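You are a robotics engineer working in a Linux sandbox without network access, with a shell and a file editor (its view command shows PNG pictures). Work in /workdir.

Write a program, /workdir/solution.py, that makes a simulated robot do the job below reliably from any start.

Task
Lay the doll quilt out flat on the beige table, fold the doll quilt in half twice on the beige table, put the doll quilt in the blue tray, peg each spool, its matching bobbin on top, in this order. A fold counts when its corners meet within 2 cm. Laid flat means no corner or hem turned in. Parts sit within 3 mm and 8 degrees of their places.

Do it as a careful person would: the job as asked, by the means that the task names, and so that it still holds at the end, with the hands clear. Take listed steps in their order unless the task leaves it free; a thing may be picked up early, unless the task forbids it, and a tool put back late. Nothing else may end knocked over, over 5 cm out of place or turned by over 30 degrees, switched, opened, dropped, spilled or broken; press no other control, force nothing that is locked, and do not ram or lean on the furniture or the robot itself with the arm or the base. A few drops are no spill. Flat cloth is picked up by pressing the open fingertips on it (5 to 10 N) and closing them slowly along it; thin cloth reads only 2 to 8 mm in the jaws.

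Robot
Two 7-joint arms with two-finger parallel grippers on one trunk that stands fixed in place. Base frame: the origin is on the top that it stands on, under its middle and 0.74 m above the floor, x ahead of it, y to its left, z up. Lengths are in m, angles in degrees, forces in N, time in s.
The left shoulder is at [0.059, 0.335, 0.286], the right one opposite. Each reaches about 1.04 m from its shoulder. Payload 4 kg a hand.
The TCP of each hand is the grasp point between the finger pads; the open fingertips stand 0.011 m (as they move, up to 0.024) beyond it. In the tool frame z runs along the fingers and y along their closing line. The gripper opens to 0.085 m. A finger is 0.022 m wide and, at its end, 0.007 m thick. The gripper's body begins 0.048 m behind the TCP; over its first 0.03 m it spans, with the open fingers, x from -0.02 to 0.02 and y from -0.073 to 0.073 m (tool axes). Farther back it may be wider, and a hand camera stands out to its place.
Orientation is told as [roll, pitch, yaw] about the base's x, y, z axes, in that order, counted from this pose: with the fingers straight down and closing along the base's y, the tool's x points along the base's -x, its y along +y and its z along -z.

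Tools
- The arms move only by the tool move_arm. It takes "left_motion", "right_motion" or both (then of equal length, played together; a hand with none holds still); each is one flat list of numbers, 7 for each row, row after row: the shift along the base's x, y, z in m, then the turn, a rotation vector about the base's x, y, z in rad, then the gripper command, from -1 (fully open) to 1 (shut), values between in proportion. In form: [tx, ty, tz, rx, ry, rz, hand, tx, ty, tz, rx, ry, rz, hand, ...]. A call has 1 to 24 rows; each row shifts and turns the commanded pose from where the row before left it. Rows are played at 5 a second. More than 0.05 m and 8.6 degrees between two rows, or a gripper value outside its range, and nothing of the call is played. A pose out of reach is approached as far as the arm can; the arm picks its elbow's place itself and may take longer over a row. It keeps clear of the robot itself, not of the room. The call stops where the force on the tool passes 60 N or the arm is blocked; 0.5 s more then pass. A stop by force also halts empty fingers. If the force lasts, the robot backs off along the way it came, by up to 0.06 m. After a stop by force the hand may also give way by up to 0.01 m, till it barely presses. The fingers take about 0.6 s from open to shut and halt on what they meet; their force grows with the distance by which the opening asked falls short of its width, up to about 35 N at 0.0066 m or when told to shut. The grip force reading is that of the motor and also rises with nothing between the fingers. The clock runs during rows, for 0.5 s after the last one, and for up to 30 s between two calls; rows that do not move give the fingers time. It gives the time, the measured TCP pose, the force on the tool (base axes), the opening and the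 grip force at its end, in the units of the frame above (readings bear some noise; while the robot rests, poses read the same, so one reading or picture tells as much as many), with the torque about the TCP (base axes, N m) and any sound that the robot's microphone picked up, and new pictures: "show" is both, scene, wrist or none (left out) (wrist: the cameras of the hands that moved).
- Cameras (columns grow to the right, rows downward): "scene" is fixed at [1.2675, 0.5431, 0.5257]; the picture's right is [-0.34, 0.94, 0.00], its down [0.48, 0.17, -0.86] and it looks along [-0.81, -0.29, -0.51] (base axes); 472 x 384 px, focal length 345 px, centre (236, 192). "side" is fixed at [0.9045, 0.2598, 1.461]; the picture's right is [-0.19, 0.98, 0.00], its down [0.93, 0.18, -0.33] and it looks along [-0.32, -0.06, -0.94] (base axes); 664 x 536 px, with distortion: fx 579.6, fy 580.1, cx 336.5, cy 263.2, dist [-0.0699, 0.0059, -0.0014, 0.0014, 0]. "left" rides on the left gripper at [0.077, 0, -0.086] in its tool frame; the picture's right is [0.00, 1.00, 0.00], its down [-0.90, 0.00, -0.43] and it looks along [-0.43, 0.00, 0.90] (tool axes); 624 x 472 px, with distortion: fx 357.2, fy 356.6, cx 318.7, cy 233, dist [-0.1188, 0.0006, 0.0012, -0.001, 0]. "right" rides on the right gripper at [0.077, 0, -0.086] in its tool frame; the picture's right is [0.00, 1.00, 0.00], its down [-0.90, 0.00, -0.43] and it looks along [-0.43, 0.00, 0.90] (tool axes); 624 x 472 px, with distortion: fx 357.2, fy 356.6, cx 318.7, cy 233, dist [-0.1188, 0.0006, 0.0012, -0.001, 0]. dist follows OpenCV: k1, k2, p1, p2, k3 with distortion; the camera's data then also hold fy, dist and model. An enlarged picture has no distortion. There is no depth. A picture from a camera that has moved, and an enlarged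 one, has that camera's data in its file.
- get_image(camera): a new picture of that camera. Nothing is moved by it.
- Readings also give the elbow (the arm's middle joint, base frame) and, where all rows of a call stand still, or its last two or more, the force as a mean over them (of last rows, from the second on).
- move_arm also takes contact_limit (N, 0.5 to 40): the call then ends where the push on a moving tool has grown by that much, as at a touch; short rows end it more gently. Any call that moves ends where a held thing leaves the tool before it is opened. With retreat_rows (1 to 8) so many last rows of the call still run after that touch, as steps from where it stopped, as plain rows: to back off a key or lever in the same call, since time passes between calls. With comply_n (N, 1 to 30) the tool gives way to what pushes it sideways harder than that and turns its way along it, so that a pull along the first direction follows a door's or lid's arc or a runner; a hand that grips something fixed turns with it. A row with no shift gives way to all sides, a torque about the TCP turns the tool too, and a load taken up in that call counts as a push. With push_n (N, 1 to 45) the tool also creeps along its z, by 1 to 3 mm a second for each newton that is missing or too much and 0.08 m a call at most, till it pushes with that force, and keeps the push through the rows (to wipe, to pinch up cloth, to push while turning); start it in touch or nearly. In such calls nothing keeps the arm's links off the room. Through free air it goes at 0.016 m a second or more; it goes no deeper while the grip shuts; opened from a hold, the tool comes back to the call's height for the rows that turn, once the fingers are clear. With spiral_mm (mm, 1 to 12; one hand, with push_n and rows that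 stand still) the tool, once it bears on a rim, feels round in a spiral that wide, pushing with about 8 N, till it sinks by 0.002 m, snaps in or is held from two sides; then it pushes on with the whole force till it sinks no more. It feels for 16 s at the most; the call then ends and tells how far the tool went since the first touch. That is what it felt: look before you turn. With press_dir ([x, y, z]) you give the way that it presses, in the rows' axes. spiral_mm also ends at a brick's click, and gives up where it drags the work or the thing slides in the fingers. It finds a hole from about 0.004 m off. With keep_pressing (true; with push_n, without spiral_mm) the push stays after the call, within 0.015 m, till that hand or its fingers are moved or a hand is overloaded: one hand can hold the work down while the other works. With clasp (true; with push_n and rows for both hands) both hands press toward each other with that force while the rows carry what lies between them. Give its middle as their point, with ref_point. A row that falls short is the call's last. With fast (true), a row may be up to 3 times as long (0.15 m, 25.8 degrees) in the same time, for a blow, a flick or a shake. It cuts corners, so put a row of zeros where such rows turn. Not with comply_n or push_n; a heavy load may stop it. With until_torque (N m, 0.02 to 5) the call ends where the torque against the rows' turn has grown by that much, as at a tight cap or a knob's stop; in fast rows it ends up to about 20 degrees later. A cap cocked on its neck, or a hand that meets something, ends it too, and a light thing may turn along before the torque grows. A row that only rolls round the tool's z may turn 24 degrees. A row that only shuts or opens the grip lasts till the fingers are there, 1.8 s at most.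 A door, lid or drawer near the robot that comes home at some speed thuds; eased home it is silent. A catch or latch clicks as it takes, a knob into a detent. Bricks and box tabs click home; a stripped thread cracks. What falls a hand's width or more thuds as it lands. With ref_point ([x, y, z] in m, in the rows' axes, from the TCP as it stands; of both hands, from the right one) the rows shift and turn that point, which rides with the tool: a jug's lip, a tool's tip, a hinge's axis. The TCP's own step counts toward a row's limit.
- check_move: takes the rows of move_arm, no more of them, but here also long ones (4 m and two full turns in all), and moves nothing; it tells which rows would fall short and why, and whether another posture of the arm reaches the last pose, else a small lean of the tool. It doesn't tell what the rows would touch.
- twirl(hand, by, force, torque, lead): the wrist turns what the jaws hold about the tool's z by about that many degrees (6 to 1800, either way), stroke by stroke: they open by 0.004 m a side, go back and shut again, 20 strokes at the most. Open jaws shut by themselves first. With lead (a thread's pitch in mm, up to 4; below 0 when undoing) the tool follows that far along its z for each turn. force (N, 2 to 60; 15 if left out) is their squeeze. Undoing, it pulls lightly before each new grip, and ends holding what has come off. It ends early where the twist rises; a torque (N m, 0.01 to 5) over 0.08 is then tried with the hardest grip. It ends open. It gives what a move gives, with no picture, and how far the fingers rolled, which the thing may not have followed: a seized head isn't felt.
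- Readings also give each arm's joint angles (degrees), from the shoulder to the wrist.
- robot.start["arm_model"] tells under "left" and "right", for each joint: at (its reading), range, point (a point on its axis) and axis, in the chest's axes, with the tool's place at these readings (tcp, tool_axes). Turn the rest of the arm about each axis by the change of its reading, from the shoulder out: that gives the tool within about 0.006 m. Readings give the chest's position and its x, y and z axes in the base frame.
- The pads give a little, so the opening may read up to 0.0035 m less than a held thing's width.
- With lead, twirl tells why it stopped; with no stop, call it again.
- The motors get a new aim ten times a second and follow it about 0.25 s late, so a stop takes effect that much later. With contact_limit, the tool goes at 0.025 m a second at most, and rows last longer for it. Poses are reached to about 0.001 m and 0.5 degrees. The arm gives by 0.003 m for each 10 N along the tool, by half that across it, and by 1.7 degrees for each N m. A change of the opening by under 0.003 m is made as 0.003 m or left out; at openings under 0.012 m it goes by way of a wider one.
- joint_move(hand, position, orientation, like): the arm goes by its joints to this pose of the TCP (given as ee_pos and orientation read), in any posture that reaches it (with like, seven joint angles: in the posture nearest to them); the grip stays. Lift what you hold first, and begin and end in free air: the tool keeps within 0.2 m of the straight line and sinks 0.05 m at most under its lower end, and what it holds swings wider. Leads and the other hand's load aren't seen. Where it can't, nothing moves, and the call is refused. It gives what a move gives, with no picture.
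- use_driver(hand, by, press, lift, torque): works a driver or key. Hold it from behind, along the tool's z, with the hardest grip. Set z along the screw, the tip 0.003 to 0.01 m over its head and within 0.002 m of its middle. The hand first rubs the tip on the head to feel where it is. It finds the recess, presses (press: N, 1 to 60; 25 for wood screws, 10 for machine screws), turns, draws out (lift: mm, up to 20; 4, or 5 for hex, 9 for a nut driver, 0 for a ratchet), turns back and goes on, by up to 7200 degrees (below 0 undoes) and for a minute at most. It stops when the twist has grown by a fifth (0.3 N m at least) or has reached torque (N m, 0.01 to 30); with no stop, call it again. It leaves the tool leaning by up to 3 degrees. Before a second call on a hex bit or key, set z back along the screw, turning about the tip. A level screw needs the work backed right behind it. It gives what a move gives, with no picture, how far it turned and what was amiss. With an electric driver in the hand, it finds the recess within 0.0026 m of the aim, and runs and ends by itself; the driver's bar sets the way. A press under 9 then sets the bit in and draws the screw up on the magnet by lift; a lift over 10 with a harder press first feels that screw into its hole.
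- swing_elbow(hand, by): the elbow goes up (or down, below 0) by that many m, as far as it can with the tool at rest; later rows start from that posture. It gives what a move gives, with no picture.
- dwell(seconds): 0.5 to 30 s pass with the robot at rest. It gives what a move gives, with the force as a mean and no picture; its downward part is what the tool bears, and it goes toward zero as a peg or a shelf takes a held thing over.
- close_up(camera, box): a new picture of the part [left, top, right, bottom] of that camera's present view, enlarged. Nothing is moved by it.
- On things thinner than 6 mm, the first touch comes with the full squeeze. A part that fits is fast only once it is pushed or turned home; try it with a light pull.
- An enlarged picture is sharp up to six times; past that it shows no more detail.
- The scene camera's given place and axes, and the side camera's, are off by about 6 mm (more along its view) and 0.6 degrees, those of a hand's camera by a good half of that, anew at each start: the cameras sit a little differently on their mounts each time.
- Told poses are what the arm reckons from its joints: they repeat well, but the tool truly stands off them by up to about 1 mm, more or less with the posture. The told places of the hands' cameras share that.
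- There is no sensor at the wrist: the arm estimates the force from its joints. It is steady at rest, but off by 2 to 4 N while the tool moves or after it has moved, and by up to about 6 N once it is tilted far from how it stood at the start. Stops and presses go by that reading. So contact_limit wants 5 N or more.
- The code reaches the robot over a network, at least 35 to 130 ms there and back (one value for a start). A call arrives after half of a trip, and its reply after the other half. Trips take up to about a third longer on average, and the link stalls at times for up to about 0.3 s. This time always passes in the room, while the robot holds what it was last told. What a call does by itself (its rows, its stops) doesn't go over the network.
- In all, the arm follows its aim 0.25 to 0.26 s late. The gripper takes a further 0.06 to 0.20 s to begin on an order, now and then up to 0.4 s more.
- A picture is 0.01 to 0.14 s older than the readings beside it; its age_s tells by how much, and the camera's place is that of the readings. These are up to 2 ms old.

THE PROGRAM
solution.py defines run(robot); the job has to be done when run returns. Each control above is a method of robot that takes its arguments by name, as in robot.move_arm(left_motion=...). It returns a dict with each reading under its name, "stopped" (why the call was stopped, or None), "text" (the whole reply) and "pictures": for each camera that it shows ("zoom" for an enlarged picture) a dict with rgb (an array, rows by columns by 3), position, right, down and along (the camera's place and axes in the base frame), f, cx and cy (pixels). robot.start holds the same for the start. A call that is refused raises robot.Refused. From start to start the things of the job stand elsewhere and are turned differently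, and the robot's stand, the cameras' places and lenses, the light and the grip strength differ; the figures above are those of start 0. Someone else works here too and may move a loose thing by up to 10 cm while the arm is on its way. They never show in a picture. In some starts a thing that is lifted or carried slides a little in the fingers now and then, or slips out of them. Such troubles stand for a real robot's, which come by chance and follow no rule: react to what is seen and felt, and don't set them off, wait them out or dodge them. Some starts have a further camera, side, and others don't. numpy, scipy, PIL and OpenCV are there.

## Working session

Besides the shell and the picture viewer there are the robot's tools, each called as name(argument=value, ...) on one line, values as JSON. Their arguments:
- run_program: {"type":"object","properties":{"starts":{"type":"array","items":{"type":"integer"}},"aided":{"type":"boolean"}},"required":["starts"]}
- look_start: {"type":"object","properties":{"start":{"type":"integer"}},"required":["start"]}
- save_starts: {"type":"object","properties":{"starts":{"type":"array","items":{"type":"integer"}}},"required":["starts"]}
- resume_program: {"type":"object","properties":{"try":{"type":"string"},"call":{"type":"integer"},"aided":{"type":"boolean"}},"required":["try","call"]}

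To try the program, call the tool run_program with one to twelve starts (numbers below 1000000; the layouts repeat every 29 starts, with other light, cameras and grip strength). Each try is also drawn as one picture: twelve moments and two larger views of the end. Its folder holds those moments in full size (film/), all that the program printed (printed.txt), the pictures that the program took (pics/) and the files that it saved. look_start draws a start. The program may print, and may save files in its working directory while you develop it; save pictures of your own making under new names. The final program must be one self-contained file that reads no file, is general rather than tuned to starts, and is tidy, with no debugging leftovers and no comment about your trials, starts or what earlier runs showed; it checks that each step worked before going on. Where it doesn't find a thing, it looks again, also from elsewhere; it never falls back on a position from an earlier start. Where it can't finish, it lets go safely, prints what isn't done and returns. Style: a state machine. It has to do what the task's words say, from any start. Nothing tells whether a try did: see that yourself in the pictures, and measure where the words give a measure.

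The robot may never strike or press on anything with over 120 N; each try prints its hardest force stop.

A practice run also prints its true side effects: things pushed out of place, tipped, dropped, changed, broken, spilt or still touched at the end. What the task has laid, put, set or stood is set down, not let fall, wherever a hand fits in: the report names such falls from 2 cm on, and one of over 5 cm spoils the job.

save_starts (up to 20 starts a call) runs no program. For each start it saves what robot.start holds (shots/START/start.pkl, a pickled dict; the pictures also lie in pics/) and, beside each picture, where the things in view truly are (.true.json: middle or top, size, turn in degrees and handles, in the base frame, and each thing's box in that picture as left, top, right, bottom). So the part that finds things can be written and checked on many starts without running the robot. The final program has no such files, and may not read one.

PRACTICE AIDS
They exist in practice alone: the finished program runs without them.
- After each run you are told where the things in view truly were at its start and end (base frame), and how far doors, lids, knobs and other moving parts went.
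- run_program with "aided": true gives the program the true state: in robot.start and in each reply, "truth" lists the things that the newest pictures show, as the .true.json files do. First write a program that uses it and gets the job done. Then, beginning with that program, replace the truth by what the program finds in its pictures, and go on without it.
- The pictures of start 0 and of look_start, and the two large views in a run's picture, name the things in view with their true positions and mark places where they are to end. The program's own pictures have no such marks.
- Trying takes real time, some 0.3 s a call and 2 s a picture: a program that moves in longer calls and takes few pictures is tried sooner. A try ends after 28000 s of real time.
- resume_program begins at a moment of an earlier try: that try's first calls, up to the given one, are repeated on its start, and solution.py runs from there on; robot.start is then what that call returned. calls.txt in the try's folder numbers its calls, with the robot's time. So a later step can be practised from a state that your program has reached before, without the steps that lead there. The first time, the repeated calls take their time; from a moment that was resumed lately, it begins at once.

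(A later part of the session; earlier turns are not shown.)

View /tmp/m.png

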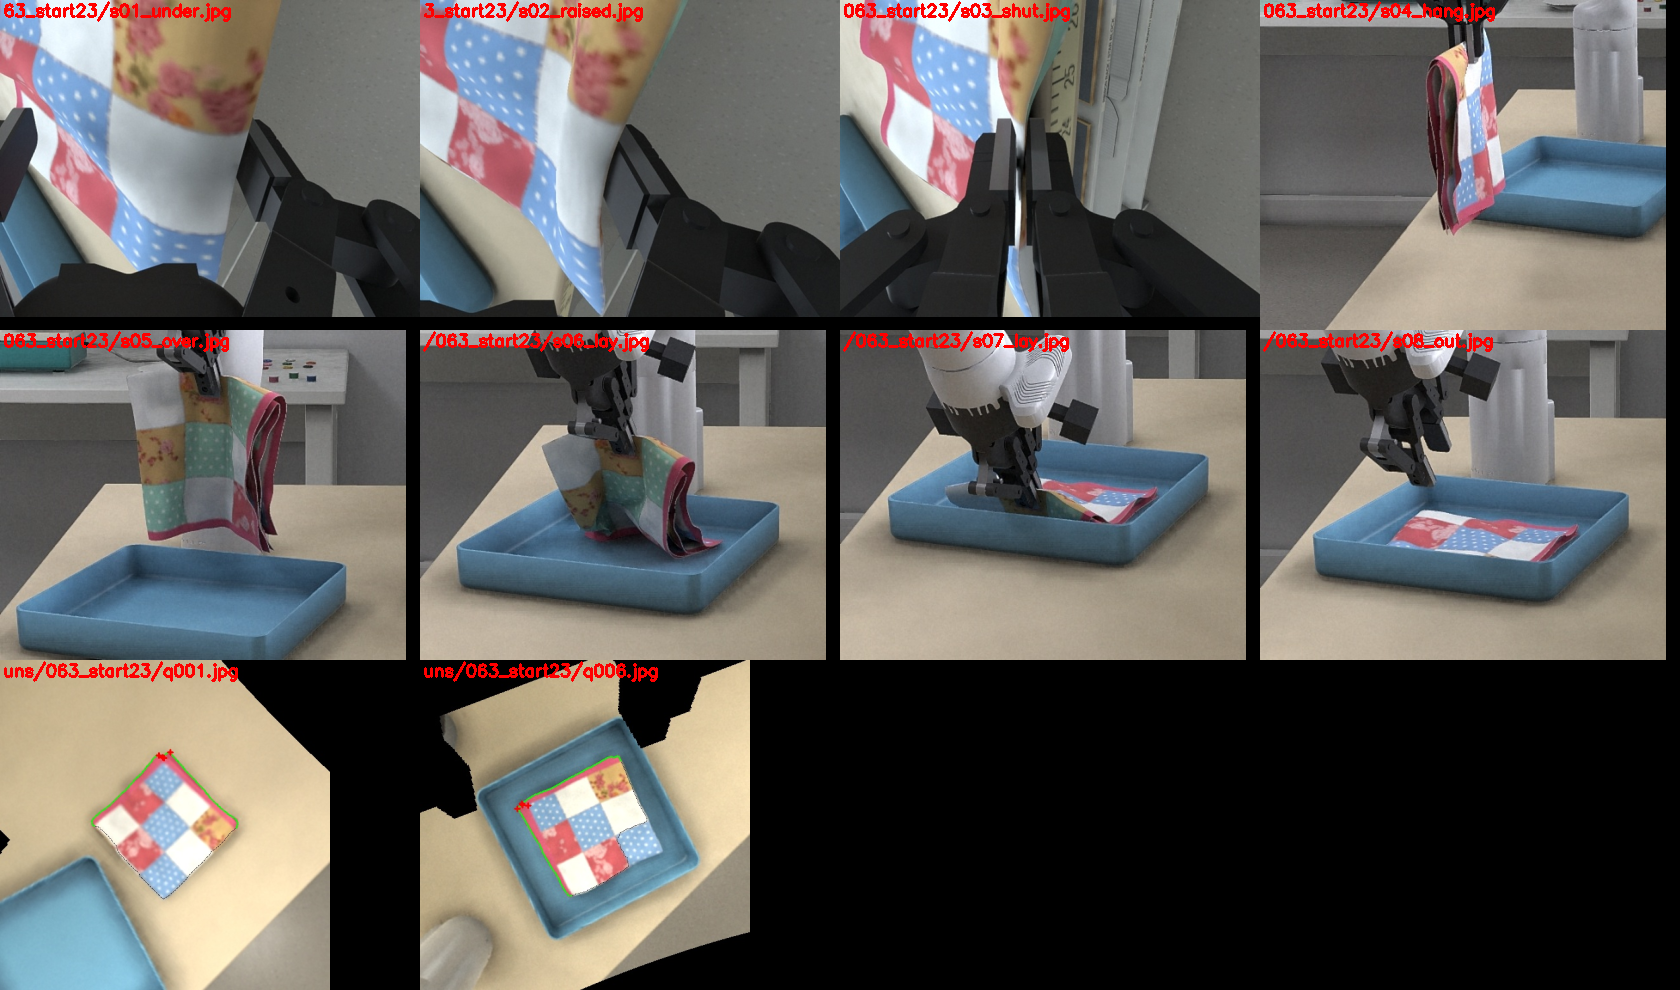

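```bash
cd /workdir && ls && wc -l src/*.py dev/*.py && cat dev/build.sh && cat src/a_core.py
```

```text
__pycache__
bak
dev
pics
runs
shots
solution.py
src
start0
view
   291 src/a_core.py
   214 src/b_vision.py
   172 src/c_things.py
   173 src/d_quilt.py
    69 src/e_scene.py
   384 src/f_cloth.py
   286 src/g_parts.py
   213 src/h_job.py
   111 dev/dbg.py
    20 dev/e1.py
    49 dev/e10.py
    37 dev/e11.py
    46 dev/e12.py
    16 dev/e13.py
    21 dev/e2.py
    29 dev/e3.py
     9 dev/e4.py
    40 dev/e5.py
    36 dev/e6.py
    30 dev/e7.py
    30 dev/e8.py
    37 dev/e9.py
    14 dev/fm.py
    27 dev/kin.py
    11 dev/ld.py
    69 dev/lib0.py
    73 dev/lib1.py
    25 dev/lq.py
    27 dev/map.py
    16 dev/mont.py
     8 dev/qm.py
     5 dev/r_all.py
     6 dev/r_p2.py
    11 dev/r_p3.py
    28 dev/r_peg.py
     3 dev/sub.py
     9 dev/summ.py
    15 dev/summ2.py
    34 dev/t_cal.py
    29 dev/t_cal2.py
    24 dev/t_cal3.py
    24 dev/t_cg.py
    17 dev/t_cl.py
    19 dev/t_cn.py
     9 dev/t_hold.py
    19 dev/t_m.py
    34 dev/t_parts.py
     8 dev/t_q.py
     8 dev/t_q2.py
     7 dev/t_s.py
    61 dev/x1.py
    25 dev/x2.py
    23 dev/x3.py
    12 dev/x4.py
    28 dev/x5.py
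     9 dev/x6.py
    42 dev/x7.py
    88 dev/y1.py
  3180 total
#!/bin/bash
# build.sh [harness]  -> solution.py ; "final" strips the debug lines
cd /workdir
if [ "$1" = final ]; then cat src/*.py | grep -v '#DBG' > solution.py
else cat src/*.py dev/dbg.py dev/$1.py > solution.py; fi
python3 -m py_compile solution.py && python3 -m pyflakes solution.py 2>/dev/null | head
"""Lay out the doll quilt, fold it twice, put it in the tray, then peg the spools and bobbins.

Lengths are in metres and angles in degrees, in the robot's base frame. A hand's pose is its
TCP, a yaw, and a tilt: the level vector along which the fingers lean off straight down. The
hand's camera sits on the side opposite to the yaw's direction.
"""
from contextlib import suppress
from dataclasses import dataclass
from enum import Enum
from itertools import product, takewhile

import cv2
import numpy as np
from scipy import ndimage
from scipy.spatial import cKDTree
from scipy.spatial.transform import Rotation

HANDS = ("left", "right")
SHOULDER = {"left": np.array([0.06, 0.33, 0.286]), "right": np.array([0.06, -0.33, 0.286])}
PARKING = {"left": np.array([0.46, 0.53, 0.25]), "right": np.array([0.46, -0.36, 0.25])}
ROOM_BEHIND = {"left": 0.025, "right": 0.1}
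UPPER_ARM, FOREARM, WRIST_TO_TCP = 0.421, 0.314, 0.309
FULL_GAP = 0.085
ARM_GIVE = 0.0003
CAMERA_IN_TOOL = np.array([0.077, 0.0, -0.086])
CAMERA_PITCH = 25.5
FINGER_OUTLINE = np.array([[0.0081, 0.050, 0.011], [0.0081, 0.043, 0.011],
                           [-0.0115, 0.043, 0.011], [-0.0115, 0.043, -0.015]])

# The table that carries the robot: U runs along it, V across it away from its front edge.
TABLE_YAW = 45.0
U = np.array([np.cos(np.radians(TABLE_YAW)), np.sin(np.radians(TABLE_YAW))])
V = np.array([-U[1], U[0]])
TABLE_U, TABLE_V = (-0.53, 0.89), (-0.464, 0.336)
WALL_ROOM = 0.13
TABLE_RGB = np.array([198.0, 180.0, 143.0])


class Mishap(Exception):
    """A step went wrong; the hands let go and the step is tried afresh."""


# ---------------------------------------------------------------------------- geometry

def norm(v):
    return float(np.linalg.norm(v))


def unit(v):
    return np.asarray(v, float) / max(norm(v), 1e-9)


def heading(v):
    return float(np.degrees(np.arctan2(v[1], v[0])))


def along(angle):
    return np.array([np.cos(np.radians(angle)), np.sin(np.radians(angle))])


def across(v):
    return np.array([-v[1], v[0]])


def wrap(angle):
    return (angle + 180.0) % 360.0 - 180.0


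def at(xy, z):
    return np.array([xy[0], xy[1], z], float)


def on_table(points, margin=0.0):
    u, v = points[..., :2] @ U, points[..., :2] @ V
    return ((u > TABLE_U[0] + margin) & (u < TABLE_U[1] - margin)
            & (v > TABLE_V[0] + margin) & (v < TABLE_V[1] - margin))


@dataclass
class Rect:
    centre: np.ndarray
    angle: float
    size: tuple

    @property
    def axes(self):
        return np.array([along(self.angle), along(self.angle + 90)])

    def distance(self, points):
        """Distance of points from the outline, below zero inside."""
        over = abs((points[..., :2] - self.centre) @ self.axes.T) - np.array(self.size) / 2
        return np.linalg.norm(np.maximum(over, 0), axis=-1) + np.minimum(over.max(-1), 0)

    def grid(self, step):
        a, b = (np.linspace(-s / 2, s / 2, int(s / step) + 2) for s in self.size)
        return self.centre + np.stack(np.meshgrid(a, b), -1).reshape(-1, 2) @ self.axes

    def rim(self, step):
        points = self.grid(step)
        return points[self.distance(points) > -step / 4]


# ---------------------------------------------------------------------------- arms

def tool_axes(yaw, tilt=(0.0, 0.0)):
    lean = Rotation.from_rotvec(np.radians([tilt[1], -tilt[0], 0.0]))
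    return (lean * Rotation.from_euler("z", yaw, degrees=True)).as_matrix() @ np.diag([-1.0, 1.0, -1.0])


def leaning(yaw, lean):
    """The tilt that turns the hand about its closing line, bringing the camera over the tips."""
    return -lean * along(yaw)


def easy_yaw(hand, xy):
    """The yaw that leaves the last joint in the middle of its range."""
    return heading(np.asarray(xy)[:2] - SHOULDER[hand][:2]) + 180.0


def in_reach(hand, p, yaw, tilt):
    """Whether the arm takes this pose with its elbow up, room left in its joints, and clear of the wall."""
    fingers = tool_axes(yaw, tilt)[:, 2]
    wrist = p - WRIST_TO_TCP * fingers - SHOULDER[hand]
    far, out = norm(wrist), norm(wrist[:2])
    if not 0.27 < far < 0.712 or out < 0.2 or abs(wrap(yaw - easy_yaw(hand, p))) > 163:
        return False
    if max(p[:2] @ V, (SHOULDER[hand] + wrist)[:2] @ V) > TABLE_V[1] - WALL_ROOM:
        return False
    slope = np.arctan2(wrist[2], out) - np.arccos((far**2 + FOREARM**2 - UPPER_ARM**2) / (2 * far * FOREARM))
    forearm = at(unit(wrist[:2]) * np.cos(slope), np.sin(slope))
    elbow_out = out - FOREARM * np.cos(slope)
    return bool(forearm @ fingers > np.cos(np.radians(106)) and elbow_out > -ROOM_BEHIND[hand])


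def reaching_tilt(hand, p):
    """The least lean, away from the shoulder or toward it, that brings p within reach."""
    yaw = easy_yaw(hand, p)
    for lean in sorted(range(-30, 60), key=abs):
        if in_reach(hand, p, yaw, leaning(yaw, lean)):
            return leaning(yaw, lean)
    return leaning(yaw, 45.0)


def tip_reach(gap):
    """How far the fingertips stand beyond the TCP."""
    return float(np.interp(gap, [0.0, 0.04, 0.06, 0.08, FULL_GAP], [0.0245, 0.024, 0.0205, 0.014, 0.011]))


def hand_boxes(gap):
    """The hand as boxes (middle, half size) in the tool frame; the fingers come first."""
    tip, half = tip_reach(gap), gap / 2
    boxes = []
    for side in (-1, 1):
        boxes += [((0, side * (half + 0.004), tip - 0.007), (0.011, 0.004, 0.007)),
                  ((0, side * (half + 0.008), tip - 0.026), (0.011, 0.008, 0.012)),
                  ((0, side * (half + 0.012), tip - 0.050), (0.018, 0.020, 0.012))]
    boxes += [((0, 0, -0.066), (0.02, 0.052 + half / 2, 0.018)),
              ((0, 0, -0.19), (0.045, 0.05, 0.11)),
              ((0.072, 0, -0.105), (0.028, 0.045, 0.022))]
    return np.array(boxes, float)


def clearance(p, axes, gap, points):
    """The least distance between the hand in this pose and any of the points."""
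    if not len(points):
        return 1.0
    boxes = hand_boxes(gap)
    over = abs(((points - p) @ axes)[:, None] - boxes[:, 0]) - boxes[:, 1]
    return float((np.linalg.norm(np.maximum(over, 0), axis=-1) + np.minimum(over.max(-1), 0)).min())


def grip_command(gap):
    return float(np.clip(1 - 2 * gap / FULL_GAP, -1, 1))


class Arms:
    """Moves the two hands through way points and keeps their latest readings."""

    def __init__(self, robot):
        self.robot = robot
        self.read = robot.start
        self.grip = {h: grip_command(self.gap(h)) for h in HANDS}

    def pos(self, hand):
        return np.array(self.read[hand + "_ee_pos"], float)

    def axes(self, hand):
        turn = Rotation.from_euler("xyz", self.read[hand + "_orientation"], degrees=True)
        return turn.as_matrix() @ tool_axes(0.0)

    def gap(self, hand):
        return self.read[hand + "_finger_gap"]

    def joints(self, hand):
        return self.read[hand + "_joint angles"]

    def pose(self, hand):
        """[x, y, z, yaw, tilt x, tilt y], the yaw counted as the last joint is wound."""
        p, axes = self.pos(hand), self.axes(hand)
        tilt = unit(axes[:2, 2]) * np.degrees(np.arccos(np.clip(-axes[2, 2], -1, 1)))
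        yaw = heading((tool_axes(0.0) @ tool_axes(0.0, tilt).T @ axes)[:, 1]) - 90
        wound = easy_yaw(hand, p) + self.joints(hand)[6] * (-1 if hand == "left" else 1)
        return np.array([*p, wound + wrap(yaw - wound), *tilt])

    def play(self, rows, may_stop=False, **options):
        """Plays rows for one hand or both; tells whether they were cut short."""
        for first in range(0, len(next(iter(rows.values()))), 24):
            part = {h: np.array(r[first:first + 24], float) for h, r in rows.items()}
            self.read = self.robot.move_arm(**{h + "_motion": r.ravel().tolist() for h, r in part.items()}, **options)
            self.grip.update({h: r[-1, 6] for h, r in part.items()})
            if self.read["stopped"]:
                if may_stop or "contact_limit" in options:
                    return True
                raise Mishap(self.read["stopped"])
        return False

    def move(self, ways, step=0.045, **options):
        """Takes hands through way points: dicts with any of p, yaw, tilt and gap.

        What a way point leaves out stays as it is; the tilt "reach" is the least that serves.
        """
        now = {h: self.pose(h) for h in ways}
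        axes = {h: self.axes(h) for h in ways}
        grip = dict(self.grip)
        rows = {h: [] for h in ways}
        for leg in zip(*ways.values()):
            change, count = {}, 1
            for hand, way in zip(ways, leg):
                p = np.array(way.get("p", now[hand][:3]), float)
                middle = easy_yaw(hand, p)
                yaw = middle + wrap(way["yaw"] - middle) if "yaw" in way else now[hand][3]
                tilt = way.get("tilt", now[hand][4:])
                tilt = reaching_tilt(hand, p) if isinstance(tilt, str) else tilt
                change[hand] = np.array([*p, yaw, *tilt]) - now[hand]
                if "gap" in way:
                    grip[hand] = grip_command(way["gap"])
                count = max(count, int(np.ceil(norm(change[hand][:3]) / step - 1e-6)),
                            int(np.ceil(norm(change[hand][3:]) / 7.7)))
            for hand in ways:
                for _ in range(count):
                    now[hand] = now[hand] + change[hand] / count
                    turned = tool_axes(now[hand][3], now[hand][4:])
                    turn = Rotation.from_matrix(turned @ axes[hand].T).as_rotvec()
                    rows[hand].append([*change[hand][:3] / count, *turn, grip[hand]])
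                    axes[hand] = turned
        stopped = self.play(rows, **options)
        for hand in ways:
            if not stopped and not options.get("may_stop") and norm(self.pos(hand) - now[hand][:3]) > 0.02:
                log('   SHORT', hand, self.pos(hand), now[hand].round(3), self.joints(hand), self.read['text'][:400])  #DBG
                raise Mishap("the %s hand falls short" % hand)
        return stopped

    def go(self, hand, *ways, **options):
        return self.move({hand: ways}, **options)

    def travel(self, hand, p, yaw, tilt, height=0.15, **way):
        """Goes to a pose by rising first, swinging round the shoulder no lower than height, then sinking."""
        start, ways = self.pose(hand), []
        if norm(start[:2] - p[:2]) > 0.02 and start[2] < height - 0.01:
            start[2] = height
            ways.append(dict(p=start[:3]))
        middle = easy_yaw(hand, p)
        end = np.array([*p[:2], max(p[2], height), middle + wrap(yaw - middle), *tilt])
        radii = [norm(q[:2] - SHOULDER[hand][:2]) for q in (start, end)]
        for t in np.linspace(0, 1, 2 + int(abs(middle - easy_yaw(hand, start)) / 20))[1:]:
            q = start + t * (end - start)
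            q[:2] = SHOULDER[hand][:2] + unit(q[:2] - SHOULDER[hand][:2]) * np.interp(t, [0, 1], radii)
            ways.append(dict(p=q[:3], yaw=q[3], tilt=q[4:], **way))
        if p[2] < height:
            ways.append(dict(p=p))
        self.go(hand, *ways)

    def park(self, hand):
        """Takes a hand out of the other one's way and out of its pictures."""
        p = PARKING[hand]
        if norm(self.pos(hand) - p) > 0.08:
            self.travel(hand, p, TABLE_YAW + 180, (0.0, 0.0), gap=FULL_GAP)
        self.straighten(hand)

    def straighten(self, hand):
        """Brings the elbow back up over the line from shoulder to hand where it has strayed. For free air only."""
        joints, p = self.joints(hand), self.pos(hand)
        if abs(joints[2]) > 40:
            swing = heading(p - SHOULDER[hand]) * (-1 if hand == "left" else 1)
            with suppress(self.robot.Refused):
                self.read = self.robot.joint_move(hand=hand, position=p.tolist(), orientation=self.read[hand + "_orientation"],
                                                  like=[swing, 20, 0, joints[3], 0, 60, joints[6]])
            log('straighten', hand, joints, self.joints(hand), (self.pos(hand) - p).round(4))  #DBG

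    def set_gap(self, hands, gap):
        self.move({h: [dict(gap=gap)] * 3 for h in hands})
```

```bash
cd /workdir && cat src/b_vision.py src/c_things.py
```

```text
# ---------------------------------------------------------------------------- cameras

def sample(image, xy):
    """Reads an image between its pixels, at an array of (column, row) pairs."""
    flat = np.asarray(xy, np.float32).reshape(-1, 2)
    padded = np.resize(flat, (-(-len(flat) // 1024), 1024, 2))
    values = cv2.remap(image, padded, None, cv2.INTER_LINEAR, borderMode=cv2.BORDER_REPLICATE)
    return values.reshape(-1, *image.shape[2:])[:len(flat)].reshape(np.shape(xy)[:-1] + image.shape[2:])


def hsv(rgb):
    """Hue in degrees, saturation, and brightness as a share of the table's."""
    h, s, v = cv2.cvtColor(np.asarray(rgb, np.float32).reshape(-1, 1, 3), cv2.COLOR_RGB2HSV).T
    return tuple(c.reshape(np.shape(rgb)[:-1]) for c in (h, s, v / TABLE_RGB[0]))


def chroma(rgb):
    return rgb / np.maximum(rgb.sum(-1, keepdims=True), 1.0)


def disc(radius):
    return cv2.getStructuringElement(cv2.MORPH_ELLIPSE, (2 * int(radius) + 1,) * 2)


def morph(mask, operation, radius):
    return cv2.morphologyEx(mask.astype(np.uint8), operation, disc(max(radius, 1))) > 0


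@dataclass
class Plan:
    """A picture redrawn as seen from straight above, true to scale at one height."""
    points: np.ndarray
    rgb: np.ndarray
    seen: np.ndarray
    step: float

    def xy(self, pixels):
        return self.points[0, 0, :2] + np.asarray(pixels, float) * self.step

    def pixel(self, xy):
        return (np.asarray(xy)[..., :2] - self.points[0, 0, :2]) / self.step


class View:
    """A hand camera's picture, with its colours balanced on the table's."""

    def __init__(self, picture, tcp, tool, gap, mount, cast):
        self.picture, self.tcp, self.tool, self.gap, self.mount = picture, tcp, tool, gap, mount
        self.axes = np.array([picture[k] for k in ("right", "down", "along")], float)
        self.focal = np.array([picture["f"], picture.get("fy", picture["f"])])
        self.middle = np.array([picture["cx"], picture["cy"]])
        self.rgb = picture["rgb"].astype(np.float32)
        self.cast = self.table_colour(cast)
        self.rgb *= (TABLE_RGB / self.cast).astype(np.float32)

    @property
    def origin(self):
        return np.array(self.picture["position"]) + self.tool @ self.mount

    def bearings(self, points):
        local = (points - self.origin) @ self.axes.T
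        return local[..., :2] / np.maximum(local[..., 2:], 1e-3)

    def pixels(self, points):
        n = np.clip(self.bearings(points), -1.3, 1.3)
        k1, k2, p1, p2, k3 = self.picture.get("dist", [0.0] * 5)
        x, y, r2 = n[..., 0], n[..., 1], (n**2).sum(-1)
        radial = 1 + r2 * (k1 + r2 * (k2 + r2 * k3))
        bent = np.stack([x * radial + 2 * p1 * x * y + p2 * (r2 + 2 * x * x),
                         y * radial + 2 * p2 * x * y + p1 * (r2 + 2 * y * y)], -1)
        return bent * self.focal + self.middle

    def colours(self, points):
        return sample(self.rgb, self.pixels(points))

    def sees(self, points):
        """Which points lie in the picture and aren't behind the camera's own fingers."""
        corners = np.array(np.meshgrid([-1, 1], [-1, 1], [-1, 1])).reshape(3, -1).T
        hidden = np.zeros((600, 600), np.uint8)
        for middle, half in hand_boxes(self.gap)[:7]:
            outline = self.bearings(self.tcp + (middle + corners * (half + 0.0015)) @ self.tool.T)
            cv2.fillConvexPoly(hidden, cv2.convexHull((outline * 200 + 300).astype(np.int32)), 255)
        n, px = self.bearings(points), self.pixels(points)
        inside = ((px > 1) & (px < np.array(self.rgb.shape[1::-1]) - 2) & (abs(n) < 1.2)).all(-1)
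        return inside & (sample(hidden, np.clip(n, -1.4, 1.4) * 200 + 300) == 0)

    def table_colour(self, cast):
        """The table's colour in this picture; cast is what it was in the camera's last one."""
        ground = self.grid(self.origin[:2], 1.2 * self.origin[2], 0.0, self.origin[2] / 40)
        colours = self.colours(ground[self.sees(ground) & on_table(ground, 0.01)])
        if cast is None:
            cast = np.median(colours, 0)
        for tolerance in (0.03, 0.015):
            alike = colours[np.linalg.norm(chroma(colours) - chroma(cast), axis=-1) < tolerance]
            if len(alike) > 150:
                cast = np.median(alike, 0)
        return cast

    @staticmethod
    def grid(centre, half, z, step):
        ticks = np.arange(-half, half + step / 2, step)
        x, y = np.meshgrid(centre[0] + ticks, centre[1] + ticks)
        return np.stack([x, y, np.full_like(x, z)], -1)

    def plan(self, centre, half, z, step):
        points = self.grid(centre, half, z, step)
        return Plan(points, self.colours(points), self.sees(points), step)

    def overview(self, z):
        """A coarse plan of about all that the picture shows."""
        return self.plan(self.slide(self.origin + self.axes[2], z), 0.85 * self.origin[2], z, 0.002)

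    def slide(self, point, z):
        """Where the line of sight through a point meets another height."""
        ray = point - self.origin
        return self.origin + ray * (z - self.origin[2]) / ray[2]


def fit_mount(view):
    """How far the camera sits from its told place, found from the outline of the open fingers."""
    edge, outward = [], []
    for side in (-1, 1):
        corners = view.tcp + (FINGER_OUTLINE * [1, side, 1]) @ view.tool.T
        for a, b in zip(corners, corners[1:]):
            edge += [a + (b - a) * t for t in np.linspace(0.2, 0.8, 10)]
            outward += [side * across(unit(view.pixels(b) - view.pixels(a)))] * 10
    edge, outward = np.array(edge), np.array(outward)
    light = cv2.GaussianBlur(view.rgb.max(2), (0, 0), 0.8)

    def contrast(shifts_mm, width):
        pixels = view.pixels(edge - (0.001 * shifts_mm @ view.tool.T)[..., None, :])
        step = sample(light, pixels + outward * width) - sample(light, pixels - outward * width)
        return np.sqrt(np.maximum(step, 0) + 5).mean(-1)

    shifts = np.array(np.meshgrid(*[np.arange(-14, 14.1, 0.7)] * 3)).reshape(3, -1).T
    best = shifts[contrast(shifts, 1.5).argmax()]
    fine = best + shifts[abs(shifts).max(1) < 7.1] / 6
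    return view.mount + 0.001 * fine[contrast(fine, 0.7).argmax()]


def triangulate(sightings):
    """The point nearest to the lines of sight (view, point), and by how much they miss it."""
    flats = [np.eye(3) - np.outer(*[unit(p - view.origin)] * 2) for view, p in sightings]
    point = np.linalg.solve(sum(flats), sum(f @ p for f, (_, p) in zip(flats, sightings)))
    return point, max(norm(f @ (point - p)) for f, (_, p) in zip(flats, sightings))


def fit_rect(plan, mask, size, least):
    """The rectangle of this size that best covers the mask.

    None if the mask fills under least of it, or if much of it lies outside the picture.
    """
    if (mask & plan.seen).sum() * plan.step**2 < least * size[0] * size[1]:
        return None
    reach = int(np.hypot(*size) / 2 / plan.step) + 4
    solid = cv2.blur((mask & plan.seen).astype(np.float32), (reach, reach), borderType=cv2.BORDER_CONSTANT)
    window = tuple(slice(max(i - 2 * reach, 0), i + 2 * reach) for i in np.unravel_index(solid.argmax(), solid.shape))
    plan, mask = Plan(plan.points[window], plan.rgb[window], plan.seen[window], plan.step), mask[window]
    weight = np.where(plan.seen, np.where(mask, 1.0, -0.5), 0.0).astype(np.float32)
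    offsets = View.grid((0, 0), reach * plan.step, 0, plan.step)

    def best_at(angle):
        depth = Rect(np.zeros(2), angle, size).distance(offsets) / plan.step
        kernel = (1.5 * np.clip(0.5 - depth, 0, 1) - 0.5 * np.clip(3.5 - depth, 0, 1)).astype(np.float32)
        fit = cv2.filter2D(weight, -1, kernel, borderType=cv2.BORDER_CONSTANT)
        _, score, _, pixel = cv2.minMaxLoc(fit)
        return score, angle, pixel

    _, angle, _ = max(map(best_at, range(0, 180, 6)))
    _, angle, pixel = max(map(best_at, np.arange(angle - 4, angle + 5)))
    rect = Rect(plan.xy(pixel), float(angle), size)
    seen = plan.seen & (rect.distance(plan.points) < 0)
    cells = size[0] * size[1] / plan.step**2
    return rect if (mask & seen).sum() > least * cells and seen.sum() > 0.85 * cells else None


class Eyes:
    """Takes pictures with the hand cameras; the first few of each also calibrate it."""

    def __init__(self, arms):
        self.arms = arms
        self.mounts = {h: [] for h in HANDS}
        self.cast = {}
        self.last = None

    def look(self, hand):
        picture = self.arms.robot.get_image(camera=hand)["pictures"][hand]
        view = View(picture, self.arms.pos(hand), self.arms.axes(hand), self.arms.gap(hand),
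                    np.zeros(3), self.cast.get(hand))
        self.cast[hand] = view.cast
        if len(self.mounts[hand]) < 5 and view.gap > FULL_GAP - 0.001:
            self.mounts[hand].append(fit_mount(view))
            log('mount', hand, self.mounts[hand][-1].round(4))  #DBG
        if self.mounts[hand]:
            view.mount = np.median(self.mounts[hand], 0)
        keep(view, hand)  #DBG
        self.last = view
        return view

    def look_down(self, hand, xy, height, yaw=None):
        """Takes a picture of a spot, with open fingers, from as nearly straight above as the arm can."""
        for yaw in [yaw] * (yaw is not None) + [easy_yaw(hand, xy)]:
            for slant in sorted(range(-20, 31, 2), key=abs):
                tilt = leaning(yaw, CAMERA_PITCH + slant)
                camera = at(xy + height * np.tan(np.radians(slant)) * along(yaw), height)
                p = camera - tool_axes(yaw, tilt) @ CAMERA_IN_TOOL
                if in_reach(hand, p, yaw, tilt):
                    self.arms.travel(hand, p, yaw, tilt, height=min(p[2], 0.15), gap=FULL_GAP)
                    if p[2] > 0.2:
                        self.arms.straighten(hand)
                    return self.look(hand)
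        raise Mishap("the camera can't be brought over the spot")


# ---------------------------------------------------------------------------- rigid things

TRAY_SIZE, TRAY_RIM = (0.245, 0.245), 0.04
BOARD_SIZE, BOARD_TOP = (0.19, 0.11), 0.008
STAND_SIZE, STAND_TOP = (0.14, 0.07), 0.021
PEG_OFFSET, PEG_TOP, PEG_CHAMFER = 0.034, 0.083, 0.002
RADIUS = {"spool": 0.0139, "bobbin": 0.0099}
HEIGHT = {"spool": 0.044, "bobbin": 0.012}
SEAT = {"spool": STAND_TOP + HEIGHT["spool"], "bobbin": STAND_TOP + sum(HEIGHT.values())}
HOLE_RADIUS = 0.0034
HUE = {"teal": 178.0, "orange": 22.0}


@dataclass
class Part:
    """A spool or bobbin. top is the middle of its upper face, or of its ridge if it is askew."""
    kind: str
    colour: str
    top: np.ndarray
    lies_along: float = None

    @property
    def upright(self):
        return self.lies_along is None

    def body(self):
        """Points on its surface."""
        ring = np.array([along(a) for a in range(0, 360, 30)]) * RADIUS[self.kind]
        if not self.upright and self.kind == "spool":
            ring = Rect(np.zeros(2), self.lies_along, (HEIGHT["spool"], 2 * RADIUS["spool"])).grid(0.007)
        return np.array([at(self.top[:2] + r, z) for r in ring for z in np.arange(self.top[2], 0, -0.006)])


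def thread_masks(rgb):
    h, s, v = hsv(rgb)
    return {"teal": (abs(h - HUE["teal"]) < 17) & (s > 0.42) & (v > 0.15),
            "orange": (abs(h - HUE["orange"]) < 8) & (s > 0.68) & (v > 0.35)}


def tray_blue(rgb):
    h, s, _ = hsv(rgb)
    return (abs(h - 200) < 12) & (s > 0.2)


def find_tray(view):
    plan = view.overview(TRAY_RIM)
    blue = morph(tray_blue(plan.rgb) & plan.seen, cv2.MORPH_OPEN, 1)
    labels, count = ndimage.label(morph(blue, cv2.MORPH_CLOSE, 2))
    if not count:
        return None
    blue = ndimage.binary_fill_holes(labels == 1 + np.bincount(labels.ravel())[1:].argmax())
    return fit_rect(plan, blue, TRAY_SIZE, 0.45)


def find_stand(view):
    plan = view.overview(STAND_TOP)
    h, s, v = hsv(plan.rgb)
    return fit_rect(plan, (abs(h - 21) < 10) & (s > 0.3) & (s < 0.7) & (v < 0.85), STAND_SIZE, 0.55)


def find_board(view):
    plan = view.overview(BOARD_TOP)
    h, s, v = hsv(plan.rgb)
    felt = ((abs(h - 215) < 50) | (s < 0.06)) & (s < 0.3) & (v < 0.85) & on_table(plan.points)
    return fit_rect(plan, felt, BOARD_SIZE, 0.6)


def peg_places(stand):
    return [stand.centre + side * PEG_OFFSET * along(stand.angle) for side in (-1, 1)]


def find_peg_tip(view, near):
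    """The bright tip of a bare peg, seen against the brown stand."""
    plan = view.plan(near, 0.012, PEG_TOP - PEG_CHAMFER, 0.0002)
    blue = cv2.GaussianBlur(plan.rgb[..., 2], (0, 0), 1.5)
    labels, count = ndimage.label(blue > np.median(blue) + 32)
    for label in range(1, count + 1):
        rows, columns = np.nonzero(labels == label)
        middle, radius = cv2.minEnclosingCircle(np.c_[columns, rows].astype(np.float32))
        if 0.0018 < radius * plan.step < 0.0034 and len(rows) > 1.8 * radius**2:
            return plan.xy(middle)
    return None


def fit_face(view, guess, radii, spread, rise=0.0):
    """Fits level, concentric circles to the edges in the picture.

    Their middle is sought within spread of the guess, and within rise of its height. Gives the
    middle and the share of the outer circle along which there is an edge.
    """
    rays = np.array([at(along(a), 0) for a in range(0, 360, 10)])
    width = max(0.0004, norm(guess - view.origin) / view.focal[0])
    inner, outer = (np.concatenate([rays * (r + side * width) for r in radii]) for side in (-1, 1))

    def edges(middles):
        a, b = (view.colours(middles[..., None, :] + ring) for ring in (inner, outer))
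        return np.linalg.norm(a - b, axis=-1) / (a.max(-1) + b.max(-1) + 30)

    for step, half, up in ((0.0006, spread, rise), (0.00015, 0.00075, min(rise, 0.0015))):
        heights = guess[2] + np.linspace(-up, up, 2 * int(up / step / 3) + 1)
        middles = np.concatenate([View.grid(view.slide(guess, z), half, z, step).reshape(-1, 3) for z in heights])
        guess = middles[np.sqrt(edges(middles)).mean(-1).argmax()]
    return guess, float((edges(guess)[:len(rays)] > 0.07).mean())


def face_colours(view, kind, top):
    return view.colours(top + np.array([at(along(a), 0) * r * RADIUS[kind] for a in range(0, 360, 20) for r in (0.6, 0.7)]))


def part_colour(view, kind, top):
    """The colour of a bobbin's face or of a spool's thread, or None where it doesn't show."""
    if kind == "bobbin":
        h, s, v = hsv(np.median(face_colours(view, kind, top), 0))
        return next((name for name, hue in HUE.items() if abs(wrap(h - hue)) < 14 and s > 0.17 and v > 0.4), None)
    facing = heading(view.origin - top)
    side = np.array([top + at(0.0125 * along(facing + a), -depth)
                     for a in range(-40, 41, 20) for depth in np.arange(0.012, 0.04, 0.003)])
    shares = {name: (mask & view.sees(side)).mean() for name, mask in thread_masks(view.colours(side)).items()}
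    name = max(shares, key=shares.get)
    return name if shares[name] > 0.2 else None


def find_upright(view, kind, near, half, z):
    """Parts of one kind whose upper face, a plain disc with a dark hole, is at about height z."""
    plan = view.plan(near, half, z, 0.001 if half > 0.05 else 0.0005)
    light = plan.rgb.max(2) + 10
    dark = 1 - (cv2.GaussianBlur(light, (0, 0), 0.0016 / plan.step) / cv2.GaussianBlur(light, (0, 0), 0.0045 / plan.step))
    spots = (dark > 0.1) & (dark == cv2.dilate(dark, disc(0.005 / plan.step))) & plan.seen
    parts = []
    for spot in plan.points[spots & on_table(plan.points, -0.02)]:
        face = face_colours(view, kind, spot)
        usual = np.median(face, 0)
        _, s, v = hsv(usual)
        fits = (s < 0.17 and v > 0.7) if kind == "spool" else part_colour(view, kind, spot)
        if not fits or np.percentile(np.linalg.norm(face - usual, axis=1), 85) > 0.13 * norm(usual):
            continue
        top, share = fit_face(view, spot, (RADIUS[kind], HOLE_RADIUS), 0.0012, 0.012)
        top = view.slide(top, z)
        if share > 0.7:
            parts.append(Part(kind, part_colour(view, kind, top), top))
    return parts


def find_askew(view, near, half, upright):
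    """Patches of thread colour that no upright part accounts for: parts that lie or lean."""
    plan = view.plan(near, half, 0.014, 0.001)
    parts = []
    for colour, mask in thread_masks(plan.rgb).items():
        mask = morph(morph(mask & plan.seen, cv2.MORPH_CLOSE, 2), cv2.MORPH_OPEN, 3)
        labels, count = ndimage.label(ndimage.binary_fill_holes(mask & on_table(plan.points, -0.02)))
        for label in range(1, count + 1):
            points = plan.points[labels == label]
            middle, size, angle = cv2.minAreaRect(points[:, :2].astype(np.float32) * 1000)
            middle, length, width = np.array(middle) / 1000, max(size) / 1000, min(size) / 1000
            angle += 90 * (size[1] > size[0])
            shadows = [view.slide(p.top - [0, 0, drop * HEIGHT[p.kind]], 0.014)[:2]
                       for p in upright for drop in (0, 0.5, 1)]
            if (any(norm(middle - s) < 0.016 for s in shadows) or len(points) * 1e-6 < 0.65 * length * width
                    or not view.sees(View.grid(middle, 0.03, 0.014, 0.03)).all()):
                continue
            if 0.031 < length < 0.046 and 0.021 < width < 0.032:
                parts.append(Part("spool", colour, at(middle, 2 * RADIUS["spool"]), angle))
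            elif 0.016 < length < 0.029 and 0.009 < width < 0.024:
                parts.append(Part("bobbin", colour, at(middle, 0.018), angle + 90))
    return parts


def find_parts(view, near, half):
    upright = [part for kind in RADIUS for part in find_upright(view, kind, near, half, HEIGHT[kind] + BOARD_TOP / 2)]
    return upright + find_askew(view, near, half, upright)
```

```bash
cd /workdir && cat src/d_quilt.py
```

```text
# ---------------------------------------------------------------------------- the quilt's shape

QUILT_SIDE, QUILT_TOP = 0.335, 0.003
OUTLINE_STEP = 0.002
CORNER_GAP = 0.011


@dataclass
class Edge:
    """A nearly straight stretch of the outline, running counterclockwise, and the share of it that is hem."""
    points: np.ndarray
    hem: float

    @property
    def length(self):
        return norm(self.points[-1] - self.points[0])

    @property
    def inward(self):
        return across(unit(self.points[-1] - self.points[0]))

    @property
    def depths(self):
        """How far inside the straight line between its ends each of its points lies."""
        return (self.points - self.points[0]) @ self.inward

    def spots(self, first, last):
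        """Its points so far from its first end and so far from its last."""
        walked = (self.points - self.points[0]) @ -across(self.inward)
        return [self.points[abs(walked - distance).argmin()] for distance in (first, self.length - last)]


class Quilt:
    """The quilt as seen from above: its outline, which parts of that are hem, and its long edges."""

    def __init__(self, plan, mask, binding):
        self.plan, self.mask, self.binding = plan, mask, binding
        self.area = mask.sum() * plan.step**2
        self.share = self.area / QUILT_SIDE**2
        self.centre = plan.points[mask][:, :2].mean(0)
        contours, _ = cv2.findContours(mask.astype(np.uint8), cv2.RETR_EXTERNAL, cv2.CHAIN_APPROX_NONE)
        rim = ndimage.gaussian_filter1d(plan.xy(max(contours, key=len)[::-1, 0]), 1.5, axis=0, mode="wrap")
        walked = np.r_[0, np.cumsum(np.linalg.norm(np.diff(rim, axis=0), axis=1))]
        self.outline = np.stack([np.interp(np.arange(0, walked[-1], OUTLINE_STEP), walked, c) for c in rim.T], 1)
        ahead, behind = (self.direction(*span) for span in ((0, 8), (-8, 0)))
        self.turn = np.degrees(np.angle(ahead / behind))
        inward = self.direction(-3, 3) * 1j
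        self.inward = np.c_[inward.real, inward.imag]
        self.hidden = self.outline[~self.probe(plan.seen, -0.007)]
        bound = np.sum([self.probe(binding, depth) for depth in np.arange(0.001, 0.0075, 0.001)], 0) > 1
        self.is_hem = ndimage.median_filter(bound & self.probe(plan.seen, -0.007), 7, mode="wrap")
        self.edges = self.straight_edges()

    def direction(self, start, end):
        """The outline's direction between two offsets from each of its points, as complex numbers."""
        chord = (np.roll(self.outline, -end, 0) - np.roll(self.outline, -start, 0)) @ [1, 1j] + 1e-9
        return chord / abs(chord)

    def probe(self, mask, depth):
        return sample(mask.astype(np.float32), self.plan.pixel(self.outline + depth * self.inward)) > 0.5

    def inward_at(self, index):
        """The direction from a point of the outline toward the bulk of the cloth near it."""
        near = self.plan.points[self.mask][:, :2] - self.outline[index]
        return unit(near[np.linalg.norm(near, axis=1) < 0.045].mean(0))

    def covers(self, xy):
        return sample(self.mask.astype(np.float32), self.plan.pixel(xy)) > 0.5

    def middle_along(self, xy, direction):
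        """How far along a direction the middle of the cloth lies from xy."""
        steps = np.arange(-0.12, 0.12, 0.001)
        covered = steps[self.covers(xy + steps[:, None] * direction)]
        return float(covered.mean()) if len(covered) else 0.0

    def straight_edges(self):
        """The long edges that run between the bends of its convex hull."""
        count = len(self.outline)
        hull = cv2.approxPolyDP(cv2.convexHull(self.outline.astype(np.float32)), 0.006, True)[:, 0]
        bends = np.sort(cKDTree(self.outline).query(hull)[1])
        runs = [np.arange(first, first + (last - first) % count + 1) % count
                for step in (1, 2, 3) for first, last in zip(bends, np.roll(bends, -step))]
        edges = [Edge(self.outline[run], self.is_hem[run].mean()) for run in runs]
        return [edge for edge in edges if edge.length > 0.22 and edge.depths.min() > -0.018]

    @property
    def box(self):
        """The least rectangle round it, its first axis the one nearer to the table's length."""
        middle, size, angle = cv2.minAreaRect(self.outline.astype(np.float32) * 1000)
        turns = int(np.round((TABLE_YAW - angle) / 90))
        return Rect(np.array(middle) / 1000, angle + 90 * turns, tuple(np.roll(size, turns) / 1000))

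    @property
    def corners(self):
        """Where its sides, drawn on straight, meet near each corner of its box; counterclockwise."""
        box, corners = self.box, []
        for signs in np.array([[1, 1], [-1, 1], [-1, -1], [1, -1]]):
            inset = np.array(box.size) / 2 - signs * ((self.outline - box.centre) @ box.axes.T)
            sides = [inset[(inset[:, k] < 0.03) & (abs(inset[:, 1 - k] - 0.06) < 0.022), k] for k in (0, 1)]
            inset = [np.median(side) if len(side) else 0.03 for side in sides]
            corners.append(box.centre + signs * (np.array(box.size) / 2 - inset) @ box.axes)
        return np.array(corners)

    @property
    def corner_gaps(self):
        """By how much the cloth falls short of each corner."""
        return np.where(self.covers(self.corners), 0.0, cKDTree(self.outline).query(self.corners)[0])

    @property
    def spread_out(self):
        """Whether all four hems lie out at their full length."""
        sides = np.linalg.norm(self.corners - np.roll(self.corners, 1, 0), axis=1)
        return bool(sides.min() > QUILT_SIDE - 0.013 and self.is_hem.mean() > 0.93 and self.share > 0.945)

    @property
    def flat(self):
        return self.spread_out and self.corner_gaps.max() < CORNER_GAP

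    def folded(self, times):
        """Whether it is a full rectangle of the size that so many even folds leave."""
        long, short = sorted(self.box.size, reverse=True)
        half = QUILT_SIDE / 2
        longest, shortest = (QUILT_SIDE + 0.014, half + 0.009) if times == 1 else (half + PAR.get('tol', 0.018), half + 0.009)
        return bool(longest - 0.03 < long < longest and half - 0.014 < short < shortest and self.area > 0.88 * long * short)

    def drift(self, view, xy):
        """How far the cloth round xy lies from where this plan has it, by a closer view.

        None if the view doesn't show the same cloth there.
        """
        close = view.plan(xy, 0.05, QUILT_TOP, 0.001)
        before = sample(self.plan.rgb, self.plan.pixel(View.grid(xy, 0.064, QUILT_TOP, 0.001)))
        before, now = (cv2.GaussianBlur(chroma(rgb), (0, 0), 1.5) for rgb in (before, close.rgb))
        seen = morph(close.seen, cv2.MORPH_ERODE, 3)
        misfit = cv2.matchTemplate(before, now, cv2.TM_SQDIFF, mask=seen.astype(np.uint8)) / max(seen.sum(), 1)
        misfit = cv2.resize(misfit, None, fx=5, fy=5, interpolation=cv2.INTER_CUBIC)
        least, _, pixel, _ = cv2.minMaxLoc(misfit)
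        drift = ((misfit.shape[0] - 1) / 2 - np.array(pixel)) * 0.0002
        log('drift', drift.round(4), round(least / now[seen].var(0).sum(), 2))  #DBG
        return drift if least < 0.45 * now[seen].var(0).sum() and abs(drift).max() < 0.013 else None

    def still_at(self, view, xy):
        """Whether a closer view has cloth and bare table round xy about where this plan has."""
        close = view.plan(xy, 0.05, QUILT_TOP, 0.002)
        return (cloth_like(close.rgb) == self.covers(close.points))[close.seen].mean() > 0.6


def cloth_like(rgb):
    return np.linalg.norm(chroma(rgb) - chroma(TABLE_RGB), axis=-1) > 0.03


def find_quilt(views, near, scene):
    """The quilt in a plan pieced together from these views, or None."""
    points = View.grid(near, 0.4, QUILT_TOP, 0.001)
    plan = Plan(points, np.zeros(points.shape, np.float32), np.zeros(points.shape[:2], bool), 0.001)
    other = np.zeros_like(plan.seen)
    for view in views:
        new = view.sees(points) & ~plan.seen
        plan.rgb[new] = view.colours(points[new])
        plan.seen |= new
        other[new] = scene.shows_things(view, points[new], plan.rgb[new])
    rgb = cv2.GaussianBlur(plan.rgb, (0, 0), 1.0)
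    h, s, _ = hsv(rgb)
    usable = morph(plan.seen, cv2.MORPH_ERODE, 2) & on_table(points, 0.004) & ~other
    binding = (abs(wrap(h + 13)) < 9.5) & (s > 0.38) & usable
    cloth = ndimage.binary_fill_holes(morph(cloth_like(rgb) & usable, cv2.MORPH_CLOSE, 2))
    labels, count = ndimage.label(morph(cloth, cv2.MORPH_OPEN, 2))
    votes = np.bincount(labels[binding], minlength=count + 2)[1:]
    if votes.max() < 150:
        return None
    return Quilt(plan, morph(labels == 1 + votes.argmax(), cv2.MORPH_ERODE, 2), binding)
```

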